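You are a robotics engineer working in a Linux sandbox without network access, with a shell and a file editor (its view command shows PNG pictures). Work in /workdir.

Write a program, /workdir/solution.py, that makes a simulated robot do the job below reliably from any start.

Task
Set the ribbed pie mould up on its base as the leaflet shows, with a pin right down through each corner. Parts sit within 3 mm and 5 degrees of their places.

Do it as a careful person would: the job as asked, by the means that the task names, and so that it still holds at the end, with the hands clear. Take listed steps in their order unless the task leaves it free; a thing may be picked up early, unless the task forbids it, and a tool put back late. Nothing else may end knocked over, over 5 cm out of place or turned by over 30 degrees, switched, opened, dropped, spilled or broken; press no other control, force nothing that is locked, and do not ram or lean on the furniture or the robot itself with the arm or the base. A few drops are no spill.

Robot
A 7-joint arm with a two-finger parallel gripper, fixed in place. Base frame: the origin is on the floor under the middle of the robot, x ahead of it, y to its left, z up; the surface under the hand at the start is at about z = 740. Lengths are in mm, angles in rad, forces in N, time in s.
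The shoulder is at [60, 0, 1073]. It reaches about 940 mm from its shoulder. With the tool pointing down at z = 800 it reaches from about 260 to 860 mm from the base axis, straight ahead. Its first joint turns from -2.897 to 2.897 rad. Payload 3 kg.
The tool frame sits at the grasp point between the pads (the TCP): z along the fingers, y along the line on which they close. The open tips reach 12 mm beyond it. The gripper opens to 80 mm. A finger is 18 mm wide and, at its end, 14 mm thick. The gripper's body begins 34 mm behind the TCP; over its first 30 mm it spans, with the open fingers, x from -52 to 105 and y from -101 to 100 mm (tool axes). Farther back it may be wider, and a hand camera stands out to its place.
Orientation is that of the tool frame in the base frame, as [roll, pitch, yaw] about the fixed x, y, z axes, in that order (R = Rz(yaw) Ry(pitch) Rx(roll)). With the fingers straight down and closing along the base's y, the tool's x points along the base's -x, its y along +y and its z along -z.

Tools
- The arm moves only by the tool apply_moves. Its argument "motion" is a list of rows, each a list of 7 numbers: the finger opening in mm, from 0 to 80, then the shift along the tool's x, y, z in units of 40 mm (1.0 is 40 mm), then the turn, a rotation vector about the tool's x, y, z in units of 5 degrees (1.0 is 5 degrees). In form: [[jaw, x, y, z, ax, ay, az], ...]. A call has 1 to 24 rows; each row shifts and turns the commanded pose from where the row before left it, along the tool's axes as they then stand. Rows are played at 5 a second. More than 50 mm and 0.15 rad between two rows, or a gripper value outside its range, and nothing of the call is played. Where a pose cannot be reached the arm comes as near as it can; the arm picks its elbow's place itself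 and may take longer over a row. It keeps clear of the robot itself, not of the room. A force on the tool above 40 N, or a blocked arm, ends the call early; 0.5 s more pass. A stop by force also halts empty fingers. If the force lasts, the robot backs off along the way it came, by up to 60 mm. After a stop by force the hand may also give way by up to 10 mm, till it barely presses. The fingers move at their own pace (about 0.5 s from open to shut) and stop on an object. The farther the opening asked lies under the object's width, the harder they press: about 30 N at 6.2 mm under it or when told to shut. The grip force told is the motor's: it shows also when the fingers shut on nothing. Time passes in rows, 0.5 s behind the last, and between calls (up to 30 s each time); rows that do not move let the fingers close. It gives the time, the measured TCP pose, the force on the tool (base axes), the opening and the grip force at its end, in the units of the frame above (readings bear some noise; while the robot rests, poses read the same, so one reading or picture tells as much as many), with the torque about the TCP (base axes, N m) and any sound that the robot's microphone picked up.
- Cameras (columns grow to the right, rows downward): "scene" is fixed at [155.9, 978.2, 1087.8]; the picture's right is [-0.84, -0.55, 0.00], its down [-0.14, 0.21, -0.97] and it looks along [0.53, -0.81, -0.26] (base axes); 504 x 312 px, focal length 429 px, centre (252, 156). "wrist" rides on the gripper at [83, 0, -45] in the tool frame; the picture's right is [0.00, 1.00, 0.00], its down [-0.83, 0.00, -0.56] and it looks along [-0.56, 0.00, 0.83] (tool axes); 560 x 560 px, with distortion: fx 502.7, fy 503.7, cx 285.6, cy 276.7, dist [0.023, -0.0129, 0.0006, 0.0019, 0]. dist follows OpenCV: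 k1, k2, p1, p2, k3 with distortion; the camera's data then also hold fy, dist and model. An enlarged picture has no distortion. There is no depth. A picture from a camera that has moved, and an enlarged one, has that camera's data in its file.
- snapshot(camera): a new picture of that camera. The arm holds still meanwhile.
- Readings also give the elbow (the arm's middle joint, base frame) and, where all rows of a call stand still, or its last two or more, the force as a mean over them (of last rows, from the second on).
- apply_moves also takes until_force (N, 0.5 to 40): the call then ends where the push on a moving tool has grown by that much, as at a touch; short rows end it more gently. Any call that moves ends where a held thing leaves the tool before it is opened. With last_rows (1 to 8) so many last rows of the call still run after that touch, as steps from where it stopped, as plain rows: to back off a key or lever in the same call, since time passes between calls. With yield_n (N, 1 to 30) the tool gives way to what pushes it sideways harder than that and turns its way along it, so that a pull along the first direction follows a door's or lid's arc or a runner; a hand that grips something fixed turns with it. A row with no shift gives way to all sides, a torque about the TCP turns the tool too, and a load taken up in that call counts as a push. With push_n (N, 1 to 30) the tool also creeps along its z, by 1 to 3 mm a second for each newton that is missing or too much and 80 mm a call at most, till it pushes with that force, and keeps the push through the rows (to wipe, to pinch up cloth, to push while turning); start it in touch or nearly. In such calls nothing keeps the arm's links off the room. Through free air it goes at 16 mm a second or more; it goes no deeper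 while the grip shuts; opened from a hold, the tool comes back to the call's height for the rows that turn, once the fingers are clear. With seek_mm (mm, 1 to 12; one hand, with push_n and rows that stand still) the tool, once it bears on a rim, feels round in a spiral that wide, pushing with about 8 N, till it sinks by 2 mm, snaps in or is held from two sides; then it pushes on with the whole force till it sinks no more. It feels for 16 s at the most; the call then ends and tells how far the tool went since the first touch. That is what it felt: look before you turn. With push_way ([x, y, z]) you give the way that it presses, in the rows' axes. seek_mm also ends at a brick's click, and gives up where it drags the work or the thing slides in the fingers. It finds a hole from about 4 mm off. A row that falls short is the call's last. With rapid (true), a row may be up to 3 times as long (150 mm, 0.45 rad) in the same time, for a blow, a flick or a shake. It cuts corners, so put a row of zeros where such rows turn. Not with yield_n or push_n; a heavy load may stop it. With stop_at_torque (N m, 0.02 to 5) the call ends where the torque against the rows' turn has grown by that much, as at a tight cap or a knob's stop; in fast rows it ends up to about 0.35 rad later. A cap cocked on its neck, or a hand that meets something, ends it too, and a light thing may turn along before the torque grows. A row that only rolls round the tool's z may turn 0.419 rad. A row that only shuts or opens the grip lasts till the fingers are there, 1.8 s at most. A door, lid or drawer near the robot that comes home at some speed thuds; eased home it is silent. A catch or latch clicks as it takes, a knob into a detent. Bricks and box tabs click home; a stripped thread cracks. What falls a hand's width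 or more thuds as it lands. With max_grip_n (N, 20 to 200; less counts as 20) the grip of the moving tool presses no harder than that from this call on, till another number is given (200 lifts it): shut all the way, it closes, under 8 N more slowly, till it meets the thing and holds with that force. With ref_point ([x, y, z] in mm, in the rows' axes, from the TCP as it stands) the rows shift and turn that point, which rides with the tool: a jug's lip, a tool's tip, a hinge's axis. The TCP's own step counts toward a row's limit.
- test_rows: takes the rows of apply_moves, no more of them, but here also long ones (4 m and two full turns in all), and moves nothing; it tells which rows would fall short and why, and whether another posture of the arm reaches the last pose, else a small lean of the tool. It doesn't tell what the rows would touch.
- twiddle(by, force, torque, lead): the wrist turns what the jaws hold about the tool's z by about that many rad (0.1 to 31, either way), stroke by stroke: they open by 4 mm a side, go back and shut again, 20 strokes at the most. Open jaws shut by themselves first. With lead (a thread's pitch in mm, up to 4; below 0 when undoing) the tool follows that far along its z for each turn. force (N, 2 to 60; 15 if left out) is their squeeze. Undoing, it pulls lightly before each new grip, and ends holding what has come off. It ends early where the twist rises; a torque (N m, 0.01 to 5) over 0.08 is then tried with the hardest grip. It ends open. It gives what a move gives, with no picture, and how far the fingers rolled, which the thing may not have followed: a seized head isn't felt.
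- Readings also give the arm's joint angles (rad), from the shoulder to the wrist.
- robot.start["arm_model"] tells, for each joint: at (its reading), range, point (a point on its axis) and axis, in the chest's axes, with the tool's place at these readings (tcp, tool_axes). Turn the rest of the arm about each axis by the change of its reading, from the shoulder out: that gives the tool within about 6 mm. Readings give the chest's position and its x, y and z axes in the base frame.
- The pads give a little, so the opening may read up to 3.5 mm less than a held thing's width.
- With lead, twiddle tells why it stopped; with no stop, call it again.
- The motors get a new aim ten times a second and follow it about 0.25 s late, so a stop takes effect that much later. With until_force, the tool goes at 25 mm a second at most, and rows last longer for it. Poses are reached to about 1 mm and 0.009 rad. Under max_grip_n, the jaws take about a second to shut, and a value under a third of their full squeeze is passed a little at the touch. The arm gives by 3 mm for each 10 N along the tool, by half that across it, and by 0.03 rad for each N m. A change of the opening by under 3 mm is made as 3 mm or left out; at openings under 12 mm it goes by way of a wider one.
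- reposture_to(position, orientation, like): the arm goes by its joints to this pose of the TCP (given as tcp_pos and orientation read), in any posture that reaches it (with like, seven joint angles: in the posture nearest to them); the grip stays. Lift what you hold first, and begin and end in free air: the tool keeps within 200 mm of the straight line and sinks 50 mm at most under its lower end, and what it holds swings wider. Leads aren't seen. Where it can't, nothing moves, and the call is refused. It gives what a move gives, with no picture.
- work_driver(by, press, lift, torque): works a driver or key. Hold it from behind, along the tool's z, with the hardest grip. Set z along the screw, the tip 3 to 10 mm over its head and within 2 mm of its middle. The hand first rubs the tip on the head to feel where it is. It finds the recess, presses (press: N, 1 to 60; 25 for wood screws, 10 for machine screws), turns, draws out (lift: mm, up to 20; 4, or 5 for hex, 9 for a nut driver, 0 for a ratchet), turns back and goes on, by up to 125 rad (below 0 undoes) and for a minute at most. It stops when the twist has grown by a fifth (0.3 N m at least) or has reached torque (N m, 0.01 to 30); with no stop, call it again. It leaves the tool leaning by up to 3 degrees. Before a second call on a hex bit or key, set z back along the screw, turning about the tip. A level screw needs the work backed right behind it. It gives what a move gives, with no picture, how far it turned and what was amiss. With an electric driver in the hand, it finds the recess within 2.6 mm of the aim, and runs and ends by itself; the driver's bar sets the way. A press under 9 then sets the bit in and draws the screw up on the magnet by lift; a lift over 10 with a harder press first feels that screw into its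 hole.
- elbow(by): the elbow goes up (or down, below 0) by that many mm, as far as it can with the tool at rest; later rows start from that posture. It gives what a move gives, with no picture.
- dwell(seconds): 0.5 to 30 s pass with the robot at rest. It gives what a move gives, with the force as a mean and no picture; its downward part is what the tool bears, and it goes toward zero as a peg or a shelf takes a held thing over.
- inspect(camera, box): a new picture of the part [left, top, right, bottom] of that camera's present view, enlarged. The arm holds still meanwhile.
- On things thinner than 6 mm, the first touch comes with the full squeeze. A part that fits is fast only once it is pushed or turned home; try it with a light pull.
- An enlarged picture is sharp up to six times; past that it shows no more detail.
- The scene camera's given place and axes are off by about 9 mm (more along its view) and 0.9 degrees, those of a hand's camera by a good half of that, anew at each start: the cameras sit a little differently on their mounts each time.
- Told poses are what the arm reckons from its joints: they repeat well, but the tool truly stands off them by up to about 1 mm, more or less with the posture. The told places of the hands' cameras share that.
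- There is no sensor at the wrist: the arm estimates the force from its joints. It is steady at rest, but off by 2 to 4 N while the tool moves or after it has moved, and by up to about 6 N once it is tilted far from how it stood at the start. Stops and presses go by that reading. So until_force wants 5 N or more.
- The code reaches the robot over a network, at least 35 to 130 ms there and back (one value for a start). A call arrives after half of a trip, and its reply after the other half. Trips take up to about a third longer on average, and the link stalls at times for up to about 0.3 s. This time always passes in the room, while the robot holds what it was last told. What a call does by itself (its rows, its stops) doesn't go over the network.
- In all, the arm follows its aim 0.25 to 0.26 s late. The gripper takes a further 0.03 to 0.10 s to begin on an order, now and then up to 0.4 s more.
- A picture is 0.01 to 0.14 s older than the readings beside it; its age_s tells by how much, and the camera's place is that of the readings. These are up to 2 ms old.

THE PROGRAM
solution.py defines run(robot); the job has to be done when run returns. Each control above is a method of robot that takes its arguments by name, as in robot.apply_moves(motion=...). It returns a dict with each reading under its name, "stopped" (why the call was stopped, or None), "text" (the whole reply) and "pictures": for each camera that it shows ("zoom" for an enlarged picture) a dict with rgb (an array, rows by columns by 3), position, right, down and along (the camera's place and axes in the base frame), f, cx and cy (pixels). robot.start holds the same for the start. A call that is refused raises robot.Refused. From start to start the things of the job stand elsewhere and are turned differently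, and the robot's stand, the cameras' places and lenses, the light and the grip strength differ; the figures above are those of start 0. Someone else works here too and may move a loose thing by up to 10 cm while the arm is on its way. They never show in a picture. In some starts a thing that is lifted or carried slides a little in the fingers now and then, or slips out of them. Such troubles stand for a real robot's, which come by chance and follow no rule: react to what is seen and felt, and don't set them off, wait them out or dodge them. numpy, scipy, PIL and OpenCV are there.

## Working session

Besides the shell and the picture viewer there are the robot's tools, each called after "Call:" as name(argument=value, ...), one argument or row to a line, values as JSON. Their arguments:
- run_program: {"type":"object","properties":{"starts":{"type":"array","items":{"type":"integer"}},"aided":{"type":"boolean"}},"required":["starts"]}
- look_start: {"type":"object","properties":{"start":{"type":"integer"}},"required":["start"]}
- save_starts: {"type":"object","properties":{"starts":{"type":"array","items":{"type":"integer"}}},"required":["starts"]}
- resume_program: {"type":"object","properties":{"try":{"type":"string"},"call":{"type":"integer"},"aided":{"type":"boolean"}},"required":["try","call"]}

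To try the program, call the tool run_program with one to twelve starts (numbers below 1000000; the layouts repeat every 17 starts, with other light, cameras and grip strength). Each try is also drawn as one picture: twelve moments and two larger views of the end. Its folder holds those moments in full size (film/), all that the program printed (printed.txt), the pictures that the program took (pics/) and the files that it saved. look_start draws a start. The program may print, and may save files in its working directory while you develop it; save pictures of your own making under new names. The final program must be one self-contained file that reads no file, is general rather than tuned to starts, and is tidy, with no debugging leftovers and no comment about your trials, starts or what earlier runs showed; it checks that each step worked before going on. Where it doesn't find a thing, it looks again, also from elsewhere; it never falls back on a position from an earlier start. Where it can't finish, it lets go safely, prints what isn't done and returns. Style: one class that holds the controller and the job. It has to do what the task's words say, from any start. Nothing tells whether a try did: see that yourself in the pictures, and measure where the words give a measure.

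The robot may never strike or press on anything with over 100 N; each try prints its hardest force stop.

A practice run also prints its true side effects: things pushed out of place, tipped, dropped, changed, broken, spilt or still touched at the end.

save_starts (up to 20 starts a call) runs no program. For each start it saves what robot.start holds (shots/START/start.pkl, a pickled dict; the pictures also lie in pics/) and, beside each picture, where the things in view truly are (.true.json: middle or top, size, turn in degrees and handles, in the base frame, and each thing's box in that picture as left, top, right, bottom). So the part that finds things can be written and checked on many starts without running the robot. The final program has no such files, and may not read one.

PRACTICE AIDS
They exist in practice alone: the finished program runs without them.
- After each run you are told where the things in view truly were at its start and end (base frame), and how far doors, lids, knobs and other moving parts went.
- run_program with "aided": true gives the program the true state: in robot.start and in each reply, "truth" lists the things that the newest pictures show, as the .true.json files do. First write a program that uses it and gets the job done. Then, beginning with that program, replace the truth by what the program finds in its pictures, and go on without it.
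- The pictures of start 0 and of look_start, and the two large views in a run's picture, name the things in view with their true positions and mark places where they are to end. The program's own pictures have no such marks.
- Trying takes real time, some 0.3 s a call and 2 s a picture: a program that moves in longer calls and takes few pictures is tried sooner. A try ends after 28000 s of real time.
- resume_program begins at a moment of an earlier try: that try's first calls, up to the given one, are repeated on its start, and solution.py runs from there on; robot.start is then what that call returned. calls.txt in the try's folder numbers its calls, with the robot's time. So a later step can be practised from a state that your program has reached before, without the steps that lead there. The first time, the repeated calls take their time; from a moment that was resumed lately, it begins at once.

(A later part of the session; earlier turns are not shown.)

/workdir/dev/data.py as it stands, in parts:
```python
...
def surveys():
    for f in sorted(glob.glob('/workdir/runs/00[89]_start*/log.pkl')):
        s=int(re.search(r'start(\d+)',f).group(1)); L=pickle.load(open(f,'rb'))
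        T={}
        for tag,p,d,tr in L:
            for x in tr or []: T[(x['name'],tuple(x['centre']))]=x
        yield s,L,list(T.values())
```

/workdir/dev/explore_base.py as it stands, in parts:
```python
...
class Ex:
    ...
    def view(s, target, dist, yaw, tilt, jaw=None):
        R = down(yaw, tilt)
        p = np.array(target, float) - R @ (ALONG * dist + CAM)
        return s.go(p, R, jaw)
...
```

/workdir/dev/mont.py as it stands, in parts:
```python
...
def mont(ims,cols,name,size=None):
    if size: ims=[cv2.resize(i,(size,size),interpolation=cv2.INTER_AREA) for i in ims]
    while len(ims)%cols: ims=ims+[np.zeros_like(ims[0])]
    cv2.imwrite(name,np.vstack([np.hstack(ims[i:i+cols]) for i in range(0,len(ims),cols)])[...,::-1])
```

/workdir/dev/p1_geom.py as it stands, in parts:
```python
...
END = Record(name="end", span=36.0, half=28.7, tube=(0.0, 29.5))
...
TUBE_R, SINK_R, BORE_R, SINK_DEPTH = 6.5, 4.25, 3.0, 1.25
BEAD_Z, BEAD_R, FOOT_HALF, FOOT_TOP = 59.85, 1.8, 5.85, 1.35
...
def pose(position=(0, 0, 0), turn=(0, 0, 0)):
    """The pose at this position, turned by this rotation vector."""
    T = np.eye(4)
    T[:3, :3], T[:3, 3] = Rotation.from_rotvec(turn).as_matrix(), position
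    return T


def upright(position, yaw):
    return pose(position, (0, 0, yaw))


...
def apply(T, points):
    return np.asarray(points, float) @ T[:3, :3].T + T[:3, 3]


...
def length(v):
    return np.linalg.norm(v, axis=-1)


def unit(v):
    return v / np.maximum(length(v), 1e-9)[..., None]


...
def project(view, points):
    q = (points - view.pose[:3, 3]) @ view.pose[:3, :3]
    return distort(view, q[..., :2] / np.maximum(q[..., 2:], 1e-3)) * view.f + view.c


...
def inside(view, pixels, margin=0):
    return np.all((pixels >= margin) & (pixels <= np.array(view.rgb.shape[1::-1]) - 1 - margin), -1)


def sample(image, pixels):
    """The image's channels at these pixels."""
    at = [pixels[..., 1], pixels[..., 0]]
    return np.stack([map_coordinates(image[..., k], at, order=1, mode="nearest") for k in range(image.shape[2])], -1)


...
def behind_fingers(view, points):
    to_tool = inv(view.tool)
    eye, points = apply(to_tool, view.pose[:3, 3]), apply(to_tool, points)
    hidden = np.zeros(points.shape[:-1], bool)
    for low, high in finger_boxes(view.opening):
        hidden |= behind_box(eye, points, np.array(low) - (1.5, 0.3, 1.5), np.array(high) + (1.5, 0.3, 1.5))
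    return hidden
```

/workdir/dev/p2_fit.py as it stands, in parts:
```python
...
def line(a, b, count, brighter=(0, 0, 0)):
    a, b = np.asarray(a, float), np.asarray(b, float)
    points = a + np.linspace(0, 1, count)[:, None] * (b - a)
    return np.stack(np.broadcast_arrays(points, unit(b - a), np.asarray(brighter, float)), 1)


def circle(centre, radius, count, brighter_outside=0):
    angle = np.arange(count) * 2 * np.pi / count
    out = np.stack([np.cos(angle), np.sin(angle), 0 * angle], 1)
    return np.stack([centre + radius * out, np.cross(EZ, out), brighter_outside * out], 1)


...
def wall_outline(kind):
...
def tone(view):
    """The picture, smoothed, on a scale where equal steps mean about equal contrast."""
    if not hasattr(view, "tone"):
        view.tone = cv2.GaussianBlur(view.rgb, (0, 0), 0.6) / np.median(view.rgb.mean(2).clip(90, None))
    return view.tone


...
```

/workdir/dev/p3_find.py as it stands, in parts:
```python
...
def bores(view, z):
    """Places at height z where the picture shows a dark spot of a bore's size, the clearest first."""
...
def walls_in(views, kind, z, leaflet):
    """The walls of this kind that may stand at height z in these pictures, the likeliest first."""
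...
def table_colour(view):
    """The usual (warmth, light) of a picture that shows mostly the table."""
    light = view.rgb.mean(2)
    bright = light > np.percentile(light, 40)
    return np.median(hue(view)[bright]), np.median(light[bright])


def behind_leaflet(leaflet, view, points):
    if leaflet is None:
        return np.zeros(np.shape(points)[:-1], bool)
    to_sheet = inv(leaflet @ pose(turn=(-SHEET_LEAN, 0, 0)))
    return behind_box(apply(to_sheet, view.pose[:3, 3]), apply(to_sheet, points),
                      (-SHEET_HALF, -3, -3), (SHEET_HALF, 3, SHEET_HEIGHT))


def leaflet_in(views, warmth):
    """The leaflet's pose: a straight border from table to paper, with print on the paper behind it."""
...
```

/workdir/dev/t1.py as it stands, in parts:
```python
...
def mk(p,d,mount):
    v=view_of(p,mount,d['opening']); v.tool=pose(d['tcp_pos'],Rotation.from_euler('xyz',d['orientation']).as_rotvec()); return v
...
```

```bash
cd /workdir; cat dev/p2_fit.py; cat dev/p3_find.py
```

```text
# ---------------------------------------------------------------- outlines of the parts
# An outline is a function of the eye's place in the part's frame.  It gives the edges seen from there
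# as rows of [point, tangent, way toward the brighter side (zero where that is not known)].

def line(a, b, count, brighter=(0, 0, 0)):
    a, b = np.asarray(a, float), np.asarray(b, float)
    points = a + np.linspace(0, 1, count)[:, None] * (b - a)
    return np.stack(np.broadcast_arrays(points, unit(b - a), np.asarray(brighter, float)), 1)


def circle(centre, radius, count, brighter_outside=0):
    angle = np.arange(count) * 2 * np.pi / count
    out = np.stack([np.cos(angle), np.sin(angle), 0 * angle], 1)
    return np.stack([centre + radius * out, np.cross(EZ, out), brighter_outside * out], 1)


def rod(eye, a, b, radius, count, brighter_outside=0, end_radius=None):
    """The two flanks of a round rod from a to b."""
    a, b = np.asarray(a, float), np.asarray(b, float)
    axis = unit(b - a)
    toward = eye - a - axis * ((eye - a) @ axis)
    sine = min(radius / length(toward), 0.9)
    flanks = [sine * unit(toward) + s * np.sqrt(1 - sine ** 2) * np.cross(axis, unit(toward)) for s in (-1, 1)]
    end_radius = radius if end_radius is None else end_radius
    return np.concatenate([line(a + radius * n, b + end_radius * n, count, brighter_outside * n) for n in flanks])


def behind_tube(eye, points, x, heights):
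    """Which of the points the upright tube at (x, 0) hides from the eye."""
    d, start = eye - points, points[:, :2] - (x, 0)
    a, b = (d[:, :2] ** 2).sum(1) + 1e-9, (start * d[:, :2]).sum(1)
    root = b * b - a * ((start ** 2).sum(1) - (TUBE_R - 0.2) ** 2)
    enter, leave = [(-b + s * np.sqrt(np.maximum(root, 0))) / a for s in (-1, 1)]
    levels = (np.array(heights)[:, None] - points[:, 2]) / (d[:, 2] + 1e-9)
    return (root > 0) & (np.maximum(np.maximum(enter, levels.min(0)), 1e-3) < np.minimum(leave, levels.max(0)))


def behind_wall(kind, eye, points, margin=0.0):
    """Which of the points a wall hides from the eye, all in the wall's frame."""
    hidden = np.zeros(len(points), bool)
    for half, low, high in ((0.7, 0, BEAD_Z), (BEAD_R - 0.6, BEAD_Z - 1.2, BEAD_Z + 1.2), (FOOT_HALF - 0.3, 0, 0.8)):
        hidden |= behind_box(eye, points, np.array([-kind.half + 0.3, -half, low]) - margin,
                             np.array([kind.half - 0.3, half, high]) + margin)
    for x in (-kind.span, kind.span):
        if margin:
            size = np.array([TUBE_R + margin, TUBE_R + margin, 0])
            hidden |= behind_box(eye, points, (x, 0, kind.tube[0]) - size, (x, 0, kind.tube[1]) + size)
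    return hidden


def box_outline(half, top, brighter_outside):
    def outline(eye):
        edges = []
        for across, along, reach, run in ((EX, EY, half[0], half[1] - 3), (EY, EX, half[1], half[0] - 3)):
            for out in (across, -across):
                middle = out * reach + EZ * (0 if eye @ out > reach else top)
                edges.append(line(middle - along * run, middle + along * run, int(run / 2), brighter_outside * out))
        return np.concatenate(edges)
    return outline


base_outline = box_outline(BASE_HALF, BASE_TOP, 1)


def mouth_outline(eye, centre=(0, 0, 0), count=32):
    """The top of a tube: its rim, its countersink and its dark bore."""
    centre = np.asarray(centre, float)
    bore = circle(centre - SINK_DEPTH * EZ, BORE_R, count, 1)
    sight = eye - bore[:, 0]
    through = bore[:, 0] + sight * SINK_DEPTH / sight[:, 2:] - centre
    return np.concatenate([circle(centre, TUBE_R, count), circle(centre, SINK_R, count),
                           bore[length(through) < SINK_R - 0.3]])


def wall_outline(kind):
    def outline(eye):
        count, run = int(kind.half / 1.5), kind.half - 1
        edges = np.concatenate(
            [rod(eye, (-run, 0, BEAD_Z), (run, 0, BEAD_Z), BEAD_R, count)]
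            + [line((-run, y, FOOT_TOP), (run, y, FOOT_TOP), count) for y in (-FOOT_HALF, FOOT_HALF)]
            + [line((x, -5, FOOT_TOP), (x, 5, FOOT_TOP), 6) for x in (-kind.half, kind.half)])
        low, high = kind.tube
        tubes = []
        for x in (-kind.span, kind.span):
            edges = edges[~behind_tube(eye, edges[:, 0], x, kind.tube)]
            hem = circle(np.array([x, 0, low]), TUBE_R, 32)
            hem = hem[(unit(eye - hem[:, 0]) * (hem[:, 0] - (x, 0, low))).sum(1) > 0.3]
            tubes += [mouth_outline(eye, (x, 0, high)), hem, rod(eye, (x, 0, low + 1), (x, 0, high - 1), TUBE_R, 12)]
        edges = np.concatenate([edges] + tubes)
        return edges[~behind_wall(kind, eye, edges[:, 0])]
    return outline


# ---------------------------------------------------------------- fitting outlines to pictures

def tone(view):
    """The picture, smoothed, on a scale where equal steps mean about equal contrast."""
    if not hasattr(view, "tone"):
        view.tone = cv2.GaussianBlur(view.rgb, (0, 0), 0.6) / np.median(view.rgb.mean(2).clip(90, None))
    return view.tone


def find_edges(view, outline, T, reach, paint, hidden):
    """Seeks each edge of the outline in the picture, up to reach mm to either side of where T puts it."""
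    eye = view.pose[:3, 3]
    edges = outline(apply(inv(T), eye))
    points = apply(T, edges[:, 0])
    pixels = project(view, points)
    seen = inside(view, pixels, 3) & ~behind_fingers(view, points)
    if hidden:
        seen &= ~hidden(view, points)
    edges, points, pixels = edges[seen], points[seen], pixels[seen]
    if not len(points):
        return None
    normal = unit(project(view, points + 0.05 * edges[:, 1] @ T[:3, :3].T) - pixels) @ [[0, 1], [-1, 0]]
    polarity = np.sign(((project(view, points + 0.05 * edges[:, 2] @ T[:3, :3].T) - pixels) * normal).sum(1))
    scale = view.f[0] / ((points - eye) @ view.pose[:3, 2])
    width = np.maximum(reach * scale, 1.5)
    step = max(0.33, width.max() / 40)
    offsets = np.arange(-np.ceil(width.max() / step) - 6, np.ceil(width.max() / step) + 7) * step
    profile = sample(paint(view), pixels[:, None] + normal[:, None] * offsets[:, None])
    slope = gaussian_filter1d(profile, 1.5, axis=1, order=1) / step
    strength = np.where(polarity[:, None] == 0, np.sqrt((slope ** 2).mean(2)), slope.mean(2) * polarity[:, None])
    before, here, after = strength[:, :-2], strength[:, 1:-1], strength[:, 2:]
    away = np.abs(offsets[1:-1]) / width[:, None]
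    merit = np.where((here >= before) & (here > after) & (away <= 1), here * (1 - 0.6 * away ** 2), 0)
    at = np.arange(len(points)), merit.argmax(1)
    offset = offsets[1:-1][at[1]] + step * (before[at] - after[at]) / np.minimum(
        2 * (before[at] - 2 * here[at] + after[at]), -1e-9)
    weight = np.where(merit[at] > 0, np.clip((here[at] - 0.012) / 0.04, 0, 1), 0)
    pixels = pixels + normal * np.where(weight > 0, offset, 0)[:, None]
    tangent = normal @ [[0, 1], [-1, 0]]
    lengthwise = np.sqrt(((sample(paint(view), pixels + tangent) - sample(paint(view), pixels - tangent)) ** 2).mean(1))
    weight *= np.clip(2 - 2.5 * lengthwise / np.maximum(here[at], 1e-6) / 2, 0, 1)
    return Record(view=view, points=edges[:, 0], pixels=pixels, normal=normal, weight=weight, scale=scale, width=width)


def misfit(found, T):
    return ((project(found.view, apply(T, found.points)) - found.pixels) * found.normal).sum(1)


def fit(views, outline, guess, spread, reaches, paint=tone, hidden=None):
    """Moves the outline from guess onto the edges in the pictures.

    spread tells how far it may be from guess, along and about its own axes; reaches gives the width
    of the search in each round.  The result holds the pose and its uncertainty (doubt), the outline's
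    points that are in view, how well each was found there (hits) and the mean of that (support).
    """
    spread = np.asarray(spread, float)
    free = np.flatnonzero(spread)
    change = np.zeros(6)

    def posed(x):
        return guess @ pose(x[:3], x[3:])

    for reach in reaches:
        found = [f for f in (find_edges(v, outline, posed(change), reach, paint, hidden) for v in views) if f]
        if not found:
            return Record(pose=guess, points=np.zeros((0, 3)), hits=np.zeros(0), support=0.0, doubt=spread)
        weight, scale, width = (np.concatenate([getattr(f, k) for f in found]) for k in ("weight", "scale", "width"))
        noise = np.hypot(0.3, 0.04 * scale)

        def residual(x):
            return np.concatenate([misfit(f, posed(x)) for f in found])

        error = residual(change)
        slopes = np.stack([(residual(change + 1e-4 * np.eye(6)[k]) - error) / 1e-4 for k in free], 1)
        step = np.zeros(len(free))
        for tolerance in (1.0, 0.6, 0.35, 0.25, 0.25):
            miss = (error + slopes @ step) / np.maximum(tolerance * width, noise)
            trust = weight / (1 + miss ** 2) ** 2 / (3 * noise) ** 2
            certainty = slopes.T @ (slopes * trust[:, None]) + np.diag(spread[free] ** -2)
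            step = -np.linalg.solve(certainty, slopes.T @ (trust * error) + change[free] / spread[free] ** 2)
        change[free] += step
    doubt = np.zeros(6)
    doubt[free] = np.sqrt(np.diag(np.linalg.inv(certainty)))
    hits = weight * (np.abs(residual(change)) < 2 * noise)
    return Record(pose=posed(change), points=np.concatenate([f.points for f in found]), hits=hits,
                  support=hits.mean(), doubt=doubt)


def fit_mount(views, base, mount):
    """Finds how the camera sits on the hand from views of the base; gives (mount, base, error in px)."""
    def unpack(x):
        return mount @ pose(x[:3], x[3:6]), shifted(base, x[6:9]) @ upright((0, 0, 0), x[9])

    found = []
    for view in views:
        own = fit([view], base_outline, base, (30, 30, 30, 0, 0, 0.2), (25, 12, 5, 2))
        edges = find_edges(view, base_outline, own.pose, 1.5, tone, None)
        if edges and own.support > 0.4:
            found.append(edges)
    if len(found) < 3:
        return mount, base, np.inf

    def residual(x):
        seat, T = unpack(x)
        for f in found:
            f.view.pose = f.view.told @ seat
        prior = np.r_[x[:3] / 20, x[3:6] / (2 * DEG), (T[2, 3] - TABLE_Z) / 3]
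        return np.concatenate([misfit(f, T) * f.weight for f in found] + [prior])

    result = least_squares(residual, np.zeros(10), loss="soft_l1", f_scale=0.5, x_scale="jac")
    return *unpack(result.x), np.percentile(np.abs(residual(result.x)), 75)


# ---------------------------------------------------------------- finding things

def hue(view):
    """How warm each pixel's colour is: the log of red over blue."""
    smooth = cv2.GaussianBlur(view.rgb, (0, 0), 1.0)
    return np.log((smooth[..., 0] + 8) / (smooth[..., 2] + 8))


def clear_of_fingers(view):
    """The mask of the pixels that the fingers don't cover."""
    mask = np.ones(view.rgb.shape[:2], np.uint8)
    for low, high in finger_boxes(view.opening):
        corners = np.array(np.meshgrid(*zip(np.array(low) - 2, np.array(high) + 2))).reshape(3, -1).T
        hull = cv2.convexHull(project(view, apply(view.tool, corners)).clip(-5000, 5000).astype(np.int32))
        cv2.fillConvexPoly(mask, hull, 0)
    return mask > 0


def patches(view, mask, z, least):
    """The mask's patches of at least so many mm2, each as the smallest rectangle round it at height z."""
    mask = cv2.morphologyEx((mask & clear_of_fingers(view)).astype(np.uint8), cv2.MORPH_OPEN, np.ones((5, 5)))
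    found = []
    for contour in cv2.findContours(mask, cv2.RETR_EXTERNAL, cv2.CHAIN_APPROX_NONE)[0]:
        rim = on_plane(view, contour[:, 0], z)[:, :2].astype(np.float32)
        area = cv2.contourArea(rim)
        if area >= least:
            middle, (a, b), angle = cv2.minAreaRect(rim)
            found.append(Record(pose=upright((*middle, TABLE_Z), angle * DEG + (a < b) * np.pi / 2),
                                size=np.array([max(a, b), min(a, b)]), area=area))
    return sorted(found, key=lambda patch: -patch.area)


def base_patches(view):
    """Dark blue patches that may be the base or a part of it."""
    light, warmth = view.rgb.mean(2), hue(view)
    bright = light > np.percentile(light, 70)
    mask = (light < 0.62 * np.median(light[bright])) & (warmth < np.median(warmth[bright]) - 0.4)
    return [p for p in patches(view, mask, TABLE_Z + BASE_TOP, 2500) if p.size[0] < 290 and p.size[1] < 175]


def whole_base(view, z):
    """The base, where the picture shows all of it, else None."""
    for patch in base_patches(view):
        if np.all(np.abs(patch.size / BASE_HALF / 2 - 1) < 0.18):
            patch.pose[2, 3] = z
            found = fit([view], base_outline, patch.pose, (20, 20, 20, 0, 0, 0.2), (12, 6, 3, 1.5))
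            if found.support > 0.55:
                return found.pose
    return None


def bores(view, z):
    """Places at height z where the picture shows a dark spot of a bore's size, the clearest first."""
    light = np.log(view.rgb.mean(2) + 15)
    corners = on_plane(view, np.array(np.meshgrid([0, light.shape[1]], [0, light.shape[0]])).reshape(2, -1).T, z)
    eye = view.pose[:3, 3]
    low, high = [np.clip(f(corners[:, :2], 0), eye[:2] - 520, eye[:2] + 520) for f in (np.min, np.max)]
    grid = np.stack(np.meshgrid(np.arange(low[0], high[0], 0.8), np.arange(low[1], high[1], 0.8), [z]), -1)[:, :, 0]
    pixels = project(view, grid).astype(np.float32)
    plan = cv2.GaussianBlur(cv2.remap(light, pixels, None, cv2.INTER_LINEAR), (0, 0), 1.1)
    ring = np.stack([np.roll(plan, (round(6 * np.sin(a)), round(6 * np.cos(a))), (0, 1))
                     for a in np.arange(10) * np.pi / 5])
    depth = cv2.GaussianBlur(np.partition(ring, 1, axis=0)[1] - plan, (0, 0), 0.8)
    valid = inside(view, pixels, 6) & (cv2.remap(clear_of_fingers(view).astype(np.uint8), pixels, None, 0) > 0)
    peaks = (depth == cv2.dilate(depth, np.ones((9, 9)))) & (depth > 0.2) & valid
    return grid[peaks][np.argsort(-depth[peaks])][:60]


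def wall_likeness(kind, fits):
    """From 0 to 1, how well the fits show each piece of a wall: both mouths, both halves of the bead, the foot."""
    x, z = np.concatenate([f.points for f in fits]).T[::2]
    hits = np.concatenate([f.hits for f in fits])
    mouth, bead = (np.abs(x) > kind.half + 0.1) & (z > kind.tube[1] - 1.4 * SINK_DEPTH + 0.3), (np.abs(x) < kind.half) & (z > 55)
    pieces = [mouth & (x < 0), mouth & (x > 0), bead & (x < 0), bead & (x > 0), (np.abs(x) <= kind.half) & (z < 5)]
    return np.array([hits[piece].sum() / (piece.sum() + 4) for piece in pieces])


def walls_in(views, kind, z, leaflet):
    """The walls of this kind that may stand at height z in these pictures, the likeliest first."""
    spots = [(spot, view) for view in views for spot in bores(view, z + kind.tube[1] - SINK_DEPTH)
             if not behind_leaflet(leaflet, view, spot)]
    places = np.array([spot for spot, _ in spots]).reshape(-1, 3)
    outline, found = wall_outline(kind), []
    apart = np.abs(length(places[:, None] - places) - 2 * kind.span)
    for i, j in zip(*np.nonzero(np.triu(apart < 2 + kind.span / 40))):
        way = places[j] - places[i]
        guess = upright((*(places[i] + way / 2)[:2], z), np.arctan2(way[1], way[0]))
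        pair = [spots[i][1]] if spots[i][1] is spots[j][1] else [spots[i][1], spots[j][1]]
        fits = [fit([view], outline, guess, (1.5, 1.5, 0.5, 0, 0, 0.02), (1.2, 0.7)) for view in pair]
        parts = wall_likeness(kind, fits)
        found.append(Record(kind=kind, pose=guess, parts=parts, likeness=np.prod(parts + 0.03) ** 0.2))
    return sorted(found, key=lambda wall: -wall.likeness)


def table_colour(view):
    """The usual (warmth, light) of a picture that shows mostly the table."""
    light = view.rgb.mean(2)
    bright = light > np.percentile(light, 40)
    return np.median(hue(view)[bright]), np.median(light[bright])


def behind_leaflet(leaflet, view, points):
    if leaflet is None:
        return np.zeros(np.shape(points)[:-1], bool)
    to_sheet = inv(leaflet @ pose(turn=(-SHEET_LEAN, 0, 0)))
    return behind_box(apply(to_sheet, view.pose[:3, 3]), apply(to_sheet, points),
                      (-SHEET_HALF, -3, -3), (SHEET_HALF, 3, SHEET_HEIGHT))


def leaflet_in(views, warmth):
    """The leaflet's pose: a straight border from table to paper, with print on the paper behind it."""
    best, best_score = None, 0
    grid = np.stack(np.meshgrid(np.arange(-210, 211, 6.0), [0], np.arange(20, 130, 6.0)), -1).reshape(-1, 3)
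    rim = line((-600, 0, 0), (600, 0, 0), 241)[:, 0]
    maps = []
    for view in views:
        light, pale = cv2.GaussianBlur(view.rgb.mean(2), (0, 0), 1), hue(view) < warmth - 0.13
        top = np.percentile(light, 90)
        maps.append(np.stack([pale & (light > 0.7 * top), ~pale, light < 0.4 * top, clear_of_fingers(view)], -1).astype(np.float32))

    def shares(points):
        """How much of paper, table and print the pictures show at these points."""
        total = np.zeros(points.shape[:-1] + (4,))
        for view, kinds in zip(views, maps):
            pixels = project(view, points)
            seen = sample(kinds, pixels)
            total += seen * (seen[..., 3:] * inside(view, pixels)[..., None])
        return np.moveaxis(total[..., :3] / np.maximum(total[..., 3:], 1), -1, 0)

    for view, kinds in zip(views, maps):
        paper = cv2.morphologyEx((kinds[..., 0] * kinds[..., 3]).astype(np.uint8), cv2.MORPH_OPEN, np.ones((3, 3)))
        lines = cv2.HoughLinesP(cv2.Canny(paper * 255, 50, 100), 1, 0.5 * DEG, 70, minLineLength=130, maxLineGap=12)
        for ends in [] if lines is None else lines.reshape(-1, 2, 2)[:12]:
            a, b = on_plane(view, ends, TABLE_Z)
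            if np.cross(b - a, view.pose[:3, 3] - a)[2] > 0:
                a, b = b, a
            T = upright((a + b) / 2, np.arctan2(*(b - a)[1::-1]))
            sheet = T @ pose(turn=(-SHEET_LEAN, 0, 0))
            border = shares(apply(sheet, rim + 5 * EZ))[0] * shares(apply(T, rim - 8 * EY))[1]
            run = np.convolve(border, np.ones(85), "same")
            middle = rim[np.flatnonzero(run >= run.max() - 0.5)].mean(0)
            paper_share, _, print_share = shares(apply(sheet, grid + middle)).mean(1)
            score = run.max() / 85 * min(paper_share / 0.4, 1) * min(print_share / 0.08, 1)
            if score > best_score:
                best, best_score = T @ pose(middle), score
    return (best, best_score)


def orange(view):
    """A picture that is bright where the colour is as strong as that of the holder's wood or of brass."""
    if not hasattr(view, "orange"):
        smooth = cv2.GaussianBlur(view.rgb, (0, 0), 0.8)
        view.orange = ((smooth[..., 0] - smooth[..., 2]) / (smooth[..., 0] + smooth[..., 2] + 20))[..., None]
    return view.orange


holder_outline = box_outline(HOLDER_HALF, HOLDER_TOP, -1)


def holders_in(view, warmth, z):
    """The fits of the pin holder to the orange patches of the picture."""
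    found = []
    red, green = np.moveaxis(cv2.GaussianBlur(view.rgb[..., :2], (0, 0), 1), -1, 0)
    for patch in patches(view, (hue(view) > warmth + 0.45) & (green > 0.42 * red), z + 0.7 * HOLDER_TOP, 5000):
        if 150 < patch.size[0] < 240 and patch.size[1] < 130:
            patch.pose[2, 3] = z
            found.append(fit([view], holder_outline, patch.pose, (20, 20, 1, 0, 0, 0.2), (25, 15, 8, 3, 1.5), orange))
    return found
```

```bash
cd /workdir; cat dev/collect.py; cat dev/data.py; cat dev/t1.py; cat dev/t2.py; cat dev/mont.py; cat dev/dims.py | head -60
```

```text
import pickle
def run(robot):
    st=robot.start; cur={}
    def take(d):
        cur['T']=pose(d['tcp_pos'],Rotation.from_euler('xyz',d['orientation']).as_rotvec()); cur['d']=d
    take(st); log=[]
    az=lambda p:np.arctan2(p[1],p[0]-60)
    def go(T,jaw=80):
        A=cur['T']; (l0,h0),(l1,h1)=lean_and_heading(A),lean_and_heading(T)
        h0,h1=[az(X[:3,3])+45*DEG+wrap(h-az(X[:3,3])-45*DEG) for h,X in((h0,A),(h1,T))]
        n=int(np.ceil(max(length(T[:3,3]-A[:3,3])/45,(abs(h1-h0)+length(l1-l0))/.14,1))); rows=[];P=A
        for k in range(1,n+1):
            s=k/n; Q=pose(turn=l0+s*(l1-l0))@hand((0,0,0),h0+s*(h1-h0)); Q[:3,3]=A[:3,3]+s*(T[:3,3]-A[:3,3])
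            D=inv(P)@Q; P=Q; rows.append([jaw,*map(float,D[:3,3]/40),*map(float,turn_of(D)/5/DEG)])
        for i in range(0,n,24): take(robot.apply_moves(motion=rows[i:i+24]))
        e=length(cur['T'][:3,3]-T[:3,3])
        if e>3 or cur['d']['stopped']: print('short',np.round(T[:3,3]),round(e),cur['d']['stopped'],cur['d']['joint angles'])
    def snap(tag):
        d=robot.snapshot(camera='wrist'); log.append((tag,d['pictures']['wrist'],cur['d'],d.get('truth')))
    b=[x for x in st['truth'] if x['name']=='mould base'][0]; B=np.array(b['centre']); a=az(B)
    log.append(('start',st['pictures']['wrist'],st,st['truth']))
    def aim(P,dist,h,pitch):
        T=hand((0,0,0),h,pitch); T[:3,3]=P-T[:3,:3]@(np.array([83,0,-45])+dist*np.array([-.5627,0,.8267])); return T
    for dh,pitch,dist in [(0,0,380),(-70,8,360),(0,26,340),(70,8,360),(130,22,380)]:
        go(aim(B,dist,a+dh*DEG,pitch*DEG)); snap('cal')
    for da in (52,18,-18,-52):
        go(hand(level(a+da*DEG)*400+(60,0,1070),a+da*DEG,12*DEG)); snap('near')
    for da in (-44,-22,0,22,44):
        go(hand(level(a+da*DEG)*640+(60,0,1070),a+da*DEG,8*DEG)); snap('far')
    pickle.dump(log,open('log.pkl','wb'))
import glob,pickle,re
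def surveys():
    for f in sorted(glob.glob('/workdir/runs/00[89]_start*/log.pkl')):
        s=int(re.search(r'start(\d+)',f).group(1)); L=pickle.load(open(f,'rb'))
        T={}
        for tag,p,d,tr in L:
            for x in tr or []: T[(x['name'],tuple(x['centre']))]=x
        yield s,L,list(T.values())
import sys,time,pickle;sys.path.insert(0,'dev')
from data import *
for f in ('p1_geom','p2_fit','p3_find'): exec(open(f'dev/{f}.py').read())
def mk(p,d,mount):
    v=view_of(p,mount,d['opening']); v.tool=pose(d['tcp_pos'],Rotation.from_euler('xyz',d['orientation']).as_rotvec()); return v
if __name__=='__main__':
  M={}
  for s,L,T in surveys():
    t0=time.time()
    V=[mk(p,d,np.eye(4)) for t,p,d,tr in L if t=='cal']
    b=whole_base(V[0],740)
    mount,b,err=fit_mount(V,b,np.eye(4)); V=[mk(p,d,mount) for t,p,d,tr in L]; V=[v for v in V if inside(v,project(v,b[:3,3]),-20)]; mount,b,err=fit_mount(V,b,mount); M[s]=(mount,b)
    tb=[x for x in T if x['name']=='mould base'][0]
    own=[fit([v],base_outline,b,(30,30,30,0,0,.2),(2,1.5)) for v in V]
    print(s,np.round(mount[:3,3],1),np.round(turn_of(mount)/DEG,2),'base',np.round(b[:3,3]-tb['centre']+[0,0,4],1),round(wrap(yaw_of(b)-tb['yaw']*DEG,np.pi)/DEG,2),round(err,2),'own',np.round(np.std([o.pose[:3,3] for o in own],0),2),np.round(min(o.support for o in own),2),round(time.time()-t0,1),[len(base_patches(mk(p,d,np.eye(4)))) for t,p,d,tr in L if t in('start',)])
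  pickle.dump(M,open('dev/mounts.pkl','wb'))
import sys;sys.path.insert(0,'dev')
from t1 import *
M=pickle.load(open('dev/mounts.pkl','rb'))
for s,L,T in surveys():
    mount,b=M[s]; t0=time.time(); out={}; false=[]
    V=[mk(p,d,mount) for t,p,d,tr in L]; warmth=table_colour(V[1])[0]
    lf,sc=leaflet_in(V[6:],warmth); tl=[x for x in T if x['name']=='leaflet']
    msg=f'{s} leaf {sc:.2f} '
    if tl and lf is not None:
        Tl=upright(tl[0]['centre'],tl[0]['yaw']*DEG)@pose((0,-96.5,-133)); D=inv(Tl)@lf; msg+=f'{np.round(D[:2,3])} {yaw_of(D)/DEG:.1f}'
    th=[x for x in T if x['name']=='pin holder'][0]
    H=sorted([f for v in V for f in holders_in(v,warmth,b[2,3])],key=lambda f:-f.hits.sum())
    msg+=' holder '+' '.join(f"{f.support:.2f}/{length(f.pose[:2,3]-th['centre'][:2]):.0f}" for f in H[:4])
    t1_=time.time()
    for kind in (END,SIDE):
        tt=[x for x in T if x['name']=='mould '+kind.name]
        for f in walls_in(V[6:],kind,b[2,3],lf):
            e=[(length(f.pose[:2,3]-x['centre'][:2]),abs(wrap(yaw_of(f.pose)-x['yaw']*DEG,np.pi))/DEG) for x in tt]; i=np.argmin([a for a,_ in e])
            if e[i][0]<4 and e[i][1]<3: out.setdefault((kind.name,int(i)),[]).append(round(float(f.likeness),2))
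            else: false.append((round(float(f.likeness),2),kind.name,int(e[i][0])))
    print(msg,round(t1_-t0,1),round(time.time()-t1_,1),[max(out.get((n,i),[0])) for n in('end','side') for i in(0,1)],len(false),sorted(false)[::-1][:2])
import cv2,numpy as np
def mont(ims,cols,name,size=None):
    if size: ims=[cv2.resize(i,(size,size),interpolation=cv2.INTER_AREA) for i in ims]
    while len(ims)%cols: ims=ims+[np.zeros_like(ims[0])]
    cv2.imwrite(name,np.vstack([np.hstack(ims[i:i+cols]) for i in range(0,len(ims),cols)])[...,::-1])
import sys;sys.path.insert(0,'dev')
import t1
from t1 import *
from mont import *
x=np.load('dev/cal0.npy'); mount=pose(x[:3],x[3:6])
L=pickle.load(open('runs/003_start0/log.pkl','rb'))
pic=lambda d:list(d['pictures'].values())[0]
def mk2(d):
    v=view_of(pic(d),mount,80); v.tool=v.told@inv(TOLD); return v
st=pickle.load(open('shots/0/start.pkl','rb')); v0=mk(st['pictures']['wrist'],st,np.eye(4)); TOLD=inv(v0.tool)@v0.told
V=[mk2(d) for t,d in L]
E0=upright((440.14,73.4,739.7),np.radians(88.1)); S0=upright((532.7,511.5,739.7),np.radians(123.8))
L4=pickle.load(open('runs/004_start0/log.pkl','rb')); V4=[mk2(d) for t,d in L4 if t in('pre','at')]
for v in V4: v.opening=30
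sets=[(END,E0,[V[i]]) for i in(15,17,19,21,23)]+[(END,E0,[V4[0]]),(END,E0,[V4[1]])]+[(SIDE,S0,[V[i],V[i+1]]) for i in(25,28,31)]+[(SIDE,S0,[V4[2]]),(SIDE,S0,[V4[3]])]
poses=[]
for kind,T,vs in sets:
    f=fit(vs,wall_outline(kind),T,(2,2,2,.003,.003,.02),(1.5,1,.6,.4,.3)); poses.append(f.pose)
names=['TUBE_R','SINK_R','BORE_R','SINK_DEPTH','BEAD_Z','BEAD_R','FOOT_HALF','FOOT_TOP']
def get(): return np.array([getattr(t1,n) for n in names]+[END.half,END.tube[1],SIDE.half,*SIDE.tube])
def put(q):
    for n,a in zip(names,q): setattr(t1,n,a)
    END.half=q[8];END.tube=(0,q[9]);SIDE.half=q[10];SIDE.tube=(q[11],q[12])
q=get()
for it in range(6):
    rows=[];rhs=[]
    for k,(kind,T,vs) in enumerate(sets):
        for v in vs:
            put(q); F=find_edges(v,wall_outline(kind),poses[k],.45 if it<3 else .25,tone,None); eye=apply(inv(poses[k]),v.pose[:3,3])
            e=misfit(F,poses[k]); J=np.zeros((len(e),len(q)+6*len(sets)))
            for j in range(len(q)):
                q2=q.copy();q2[j]+=1e-3;put(q2); P=wall_outline(kind)(eye)[:,0]
                d=length(F.points[:,None]-P); G=Record(**vars(F)); G.points=np.where(d.min(1)[:,None]<.01,P[d.argmin(1)],F.points); J[:,j]=(misfit(G,poses[k])-e)/1e-3
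            for j in range(6):
                d=np.eye(6)[j]*1e-4; J[:,len(q)+6*k+j]=(misfit(F,poses[k]@pose(d[:3],d[3:]))-e)/1e-4
            w=np.sqrt(F.weight)/(1+(e/F.scale/.15)**2)/F.scale/.1
            rows.append(J*w[:,None]);rhs.append(-e*w)
    pr=np.r_[np.full(len(q),2.),np.tile([.1,.1,.1,1e4,1e4,1],len(sets))]; pr[7]=1e3
    s=np.linalg.lstsq(np.vstack(rows+[np.diag(pr)]),np.concatenate(rhs+[np.zeros(len(pr))]),rcond=None)[0]
    q=q+s[:len(q)]
    for k in range(len(sets)): d=s[len(q)+6*k:][:6]; poses[k]=poses[k]@pose(d[:3],d[3:])
    print(np.round(q,2))
put(q)
def draw(v,outline,T,im=None):
    im=v.rgb.astype(np.uint8).copy() if im is None else im
    for p in project(v,apply(T,outline(apply(inv(T),v.pose[:3,3]))[:,0])):
        if np.abs(p).max()<2000: cv2.circle(im,tuple(np.int32(p*16)),12,(255,0,255),-1,cv2.LINE_AA,4)
    return im
for (kind,T,vs),P in zip(sets,poses): print(kind.name,np.round(P[:3,3]-T[:3,3],2),np.round(turn_of(inv(T)@P)/DEG,2),round(fit(vs,wall_outline(kind),P,(2,2,2,.003,.003,.02),(.3,)).support,2))
mont([draw(sets[k][2][0],wall_outline(sets[k][0]),poses[k]) for k in(1,6,11)],3,'pics/a.png')
```

View /workdir/start0/pics/000_scene.png

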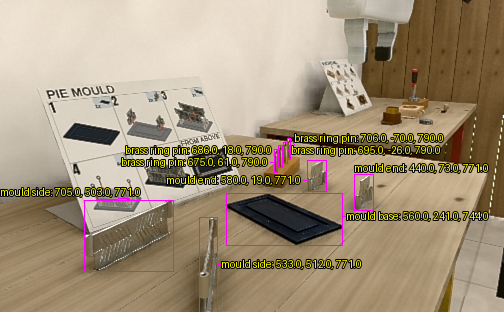

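```bash
cd /workdir; cat > dev/t3.py <<'E'
import sys;sys.path.insert(0,'dev')
from t1 import *
from mont import *
M=pickle.load(open('dev/mounts.pkl','rb'))
ims=[]
for s,L,T in surveys():
    if s not in (119,122,125,128,131,134): continue
    mount,b=M[s]
    V=[mk(p,d,mount) for t,p,d,tr in L]; warmth=table_colour(V[1])[0]
    for kind in (END,):
        tt=[x for x in T if x['name']=='mould '+kind.name]
        W=walls_in(V[6:],kind,b[2,3],None)
        for x in tt:
            ws=[f for f in W if length(f.pose[:2,3]-x['centre'][:2])<4]
            print(s,kind.name,len(ws),[np.round(w.parts,2) for w in ws[:2]])
            best=sorted(V[6:],key=lambda v:length(project(v,np.array(x['centre']))-(280,220)))[:2]
            for v in best:
                c=project(v,np.array(x['centre'])); im=cv2.getRectSubPix(v.rgb.astype(np.uint8),(130,130),tuple(map(float,c))); ims.append(cv2.resize(im,(260,260),interpolation=cv2.INTER_CUBIC))
mont(ims,6,'pics/a.png')
E
python dev/t3.py
```

```text
119 end 2 [array([0.67, 0.62, 0.  , 0.05, 0.21]), array([0.59, 0.62, 0.  , 0.05, 0.19])]
119 end 1 [array([0.5 , 0.56, 0.  , 0.  , 0.23])]
122 end 1 [array([0.72, 0.66, 0.18, 0.05, 0.28])]
122 end 2 [array([0.7 , 0.74, 0.  , 0.11, 0.52]), array([0.64, 0.69, 0.2 , 0.  , 0.21])]
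125 end 4 [array([0.57, 0.7 , 0.18, 0.  , 0.17]), array([0.67, 0.62, 0.  , 0.1 , 0.14])]
125 end 4 [array([0.59, 0.43, 0.13, 0.3 , 0.48]), array([0.58, 0.62, 0.09, 0.09, 0.21])]
128 end 4 [array([0.53, 0.55, 0.24, 0.2 , 0.38]), array([0.55, 0.4 , 0.32, 0.15, 0.38])]
128 end 6 [array([0.59, 0.55, 0.  , 0.05, 0.19]), array([0.62, 0.59, 0.  , 0.  , 0.23])]
131 end 2 [array([0.53, 0.62, 0.  , 0.1 , 0.41]), array([0.55, 0.53, 0.  , 0.  , 0.17])]
131 end 1 [array([0.65, 0.54, 0.  , 0.  , 0.23])]
134 end 1 [array([0.42, 0.49, 0.  , 0.18, 0.19])]
134 end 4 [array([0.51, 0.37, 0.25, 0.25, 0.54]), array([0.49, 0.36, 0.25, 0.22, 0.44])]
```

View /workdir/pics/a.png

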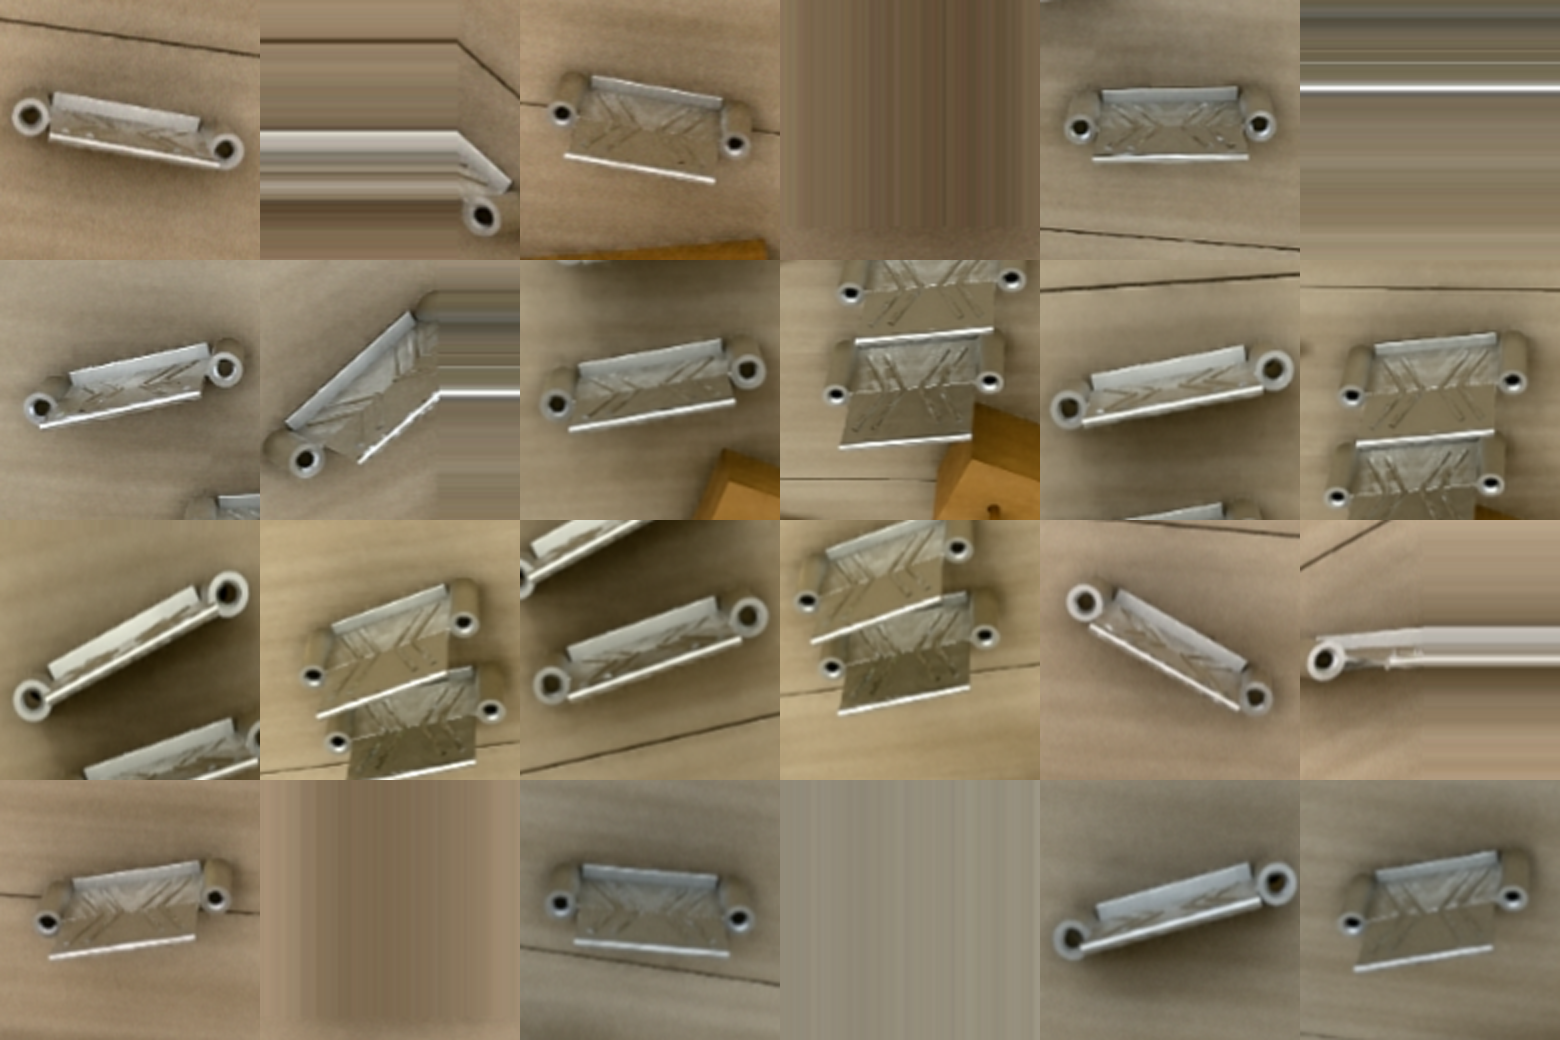

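```bash
cd /workdir; python - <<'E'
s=open('dev/p3_find.py').read()
a=s.index('def wall_likeness'); b=s.index('def table_colour')
new='''def glint(view, T, kind):
    """For points along a wall's bead: whether they are in view, and how surely a bright line runs there."""
    points = apply(T, line((2 - kind.half, 0, BEAD_Z + 1), (kind.half - 2, 0, BEAD_Z + 1), 24)[:, 0])
    across = unit(np.cross(T[:3, 0], points - view.pose[:3, 3]))
    pixels = project(view, points[:, None] + across[:, None] * np.arange(-5, 5.1, 0.5)[:, None])
    profile = sample(tone(view), pixels)[..., 2]
    height = profile[:, 6:15].max(1) - np.maximum(profile[:, :8].min(1), profile[:, 13:].min(1))
    seen = inside(view, pixels[:, 10], 3) & ~behind_fingers(view, points)
    return seen, seen * np.clip((height - 0.05) / 0.12, 0, 1)


def wall_likeness(kind, views, fits):
    """From 0 to 1, how well the pictures show both mouths of a wall and both halves of its bead."""
    x, z = np.concatenate([f.points for f in fits]).T[::2]
    hits = np.concatenate([f.hits for f in fits])
    mouth = (np.abs(x) > kind.half + 0.1) & (z > kind.tube[1] - SINK_DEPTH - 0.1)
    seen, bright = np.sum([glint(view, f.pose, kind) for view, f in zip(views, fits)], 0).reshape(2, 2, -1).sum(2)
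    parts = [hits[piece].sum() / (piece.sum() + 4) for piece in (mouth & (x < 0), mouth & (x > 0))]
    return np.prod(np.r_[parts, bright / (seen + 1)] + 0.02) ** 0.25


def walls_in(views, kind, z, leaflet):
    """The walls of this kind that stand at height z in these pictures, the likeliest first."""
    spots = [(spot, view) for view in views for spot in bores(view, z + kind.tube[1] - SINK_DEPTH)
             if not behind_leaflet(leaflet, view, spot)]
    places = np.array([spot for spot, _ in spots]).reshape(-1, 3)
    outline, found = wall_outline(kind), []
    apart = np.abs(length(places[:, None] - places) - 2 * kind.span)
    for i, j in zip(*np.nonzero(np.triu(apart < 2 + kind.span / 40))):
        way = places[j] - places[i]
        guess = upright((*(places[i] + way / 2)[:2], z), np.arctan2(way[1], way[0]))
        pair = [spots[i][1]] if spots[i][1] is spots[j][1] else [spots[i][1], spots[j][1]]
        fits = [fit([view], outline, guess, (1.5, 1.5, 0.5, 0, 0, 0.02), (1.2, 0.7)) for view in pair]
        found.append(Record(kind=kind, pose=guess, likeness=wall_likeness(kind, pair, fits)))
    return sorted(found, key=lambda wall: -wall.likeness)


'''
open('dev/p3_find.py','w').write(s[:a]+new+s[b:])
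E
python dev/t2.py
```

```text
119 leaf 1.00 [1. 3.] 0.2 holder 0.77/3 0.59/1 0.90/2 0.5 2.4 [0.79, 0.72, 0.78, 0.68] 38 [(0.16, 'side', 500), (0.16, 'end', 152)]
120 leaf 0.99  holder 0.78/3 0.87/2 0.39/767 0.4 2.7 [0.76, 0.79, 0.79, 0.62] 52 [(0.29, 'end', 7), (0.13, 'side', 441)]
121 leaf 1.00 [-0.  2.] -0.0 holder 0.81/0 0.78/1 0.84/2 0.56/1 0.4 2.1 [0.8, 0.73, 0.78, 0.75] 28 [(0.16, 'side', 328), (0.12, 'end', 227)]
122 leaf 1.00 [-1.  3.] 0.1 holder 0.89/2 0.58/1 0.3 6.6 [0.82, 0.84, 0.8, 0.89] 310 [(0.28, 'side', 10), (0.27, 'side', 95)]
123 leaf 1.00 [-2.  4.] 0.2 holder 0.76/0 0.91/2 0.64/1 0.40/44 0.4 1.9 [0.68, 0.71, 0.71, 0.66] 15 [(0.18, 'side', 438), (0.15, 'side', 481)]
124 leaf 1.00 [-3.  1.] 0.5 holder 0.74/1 0.73/2 0.69/2 0.4 2.1 [0.79, 0.81, 0.76, 0.71] 25 [(0.35, 'side', 29), (0.33, 'side', 29)]
125 leaf 0.98 [-3.  4.] 0.4 holder 0.73/1 0.77/2 0.79/2 0.78/2 0.4 2.5 [0.81, 0.78, 0.76, 0.81] 38 [(0.26, 'end', 345), (0.2, 'side', 247)]
126 leaf 1.00 [-1.  0.] 0.3 holder 0.84/1 0.75/1 0.90/0 0.4 4.5 [0.8, 0.86, 0.82, 0.83] 195 [(0.2, 'end', 23), (0.15, 'side', 449)]
127 leaf 1.00 [2. 0.] 0.0 holder 0.83/1 0.82/3 0.51/2 0.4 2.4 [0.71, 0.71, 0.81, 0.72] 47 [(0.27, 'side', 11), (0.23, 'side', 10)]
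128 leaf 0.99  holder 0.79/1 0.86/2 0.74/1 0.78/2 0.4 2.1 [0.74, 0.8, 0.73, 0.75] 20 [(0.12, 'side', 364), (0.12, 'side', 355)]
129 leaf 1.00 [-2.  4.] -0.1 holder 0.87/2 0.57/2 0.4 3.1 [0.72, 0.78, 0.77, 0.74] 83 [(0.36, 'side', 12), (0.29, 'side', 11)]
130 leaf 1.00 [-1.  5.] -0.5 holder 0.76/1 0.71/1 0.4 3.1 [0.83, 0.82, 0.76, 0.67] 81 [(0.29, 'end', 343), (0.29, 'end', 39)]
131 leaf 0.80 [3. 5.] 0.1 holder 0.84/2 0.85/2 0.4 2.2 [0.75, 0.76, 0.8, 0] 25 [(0.18, 'side', 34), (0.13, 'end', 187)]
132 leaf 1.00 [-1.  4.] -0.0 holder 0.81/1 0.78/1 0.63/1 0.02/98 0.4 2.9 [0.73, 0.74, 0.7, 0.65] 66 [(0.26, 'side', 178), (0.25, 'side', 179)]
133 leaf 0.99 [-3.  5.] -0.5 holder 0.73/1 0.96/2 0.5 2.2 [0.81, 0.82, 0.8, 0.83] 20 [(0.35, 'side', 12), (0.25, 'end', 11)]
134 leaf 1.00 [-3.  3.] 0.3 holder 0.72/2 0.70/4 0.62/4 0.21/43 0.4 2.4 [0.67, 0.71, 0.73, 0.71] 41 [(0.25, 'end', 9), (0.14, 'side', 330)]
135 leaf 0.99 [-2.  4.] -0.1 holder 0.71/1 0.78/2 0.67/0 0.13/29 0.4 2.3 [0.83, 0.84, 0.8, 0.8] 34 [(0.22, 'end', 9), (0.21, 'side', 389)]
```

```bash
cd /workdir; cat > dev/t3.py <<'E'
import sys;sys.path.insert(0,'dev')
from t1 import *
from mont import *
M=pickle.load(open('dev/mounts.pkl','rb'))
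for s,L,T in surveys():
    if s!=131: continue
    mount,b=M[s]
    V=[mk(p,d,mount) for t,p,d,tr in L]; warmth=table_colour(V[1])[0]
    lf,sc=leaflet_in(V[6:],warmth)
    tt=[x for x in T if x['name']=='mould side']; print(tt)
    ims=[]
    for v in V[6:]:
        im=v.rgb.astype(np.uint8).copy()
        for q in bores(v,b[2,3]+60.5):
            cv2.circle(im,tuple(np.int32(project(v,q))),8,(255,0,0) if behind_leaflet(lf,v,q) else (0,255,0),1)
        ims.append(im)
    mont([ims[i] for i in (0,1,6,7,8,5)],3,'pics/a.png')
E
python dev/t3.py
```

```text
[{'name': 'mould side', 'centre': [489.0, 438.0, 771.0], 'size': [193.0, 13.0, 62.0], 'yaw': -64.0, 'tilt': 0, 'foot_top_z': [740.0, 802.0]}, {'name': 'mould side', 'centre': [746.0, 411.0, 771.0], 'size': [193.0, 13.0, 62.0], 'yaw': -91.0, 'tilt': 0, 'foot_top_z': [740.0, 802.0]}]
```

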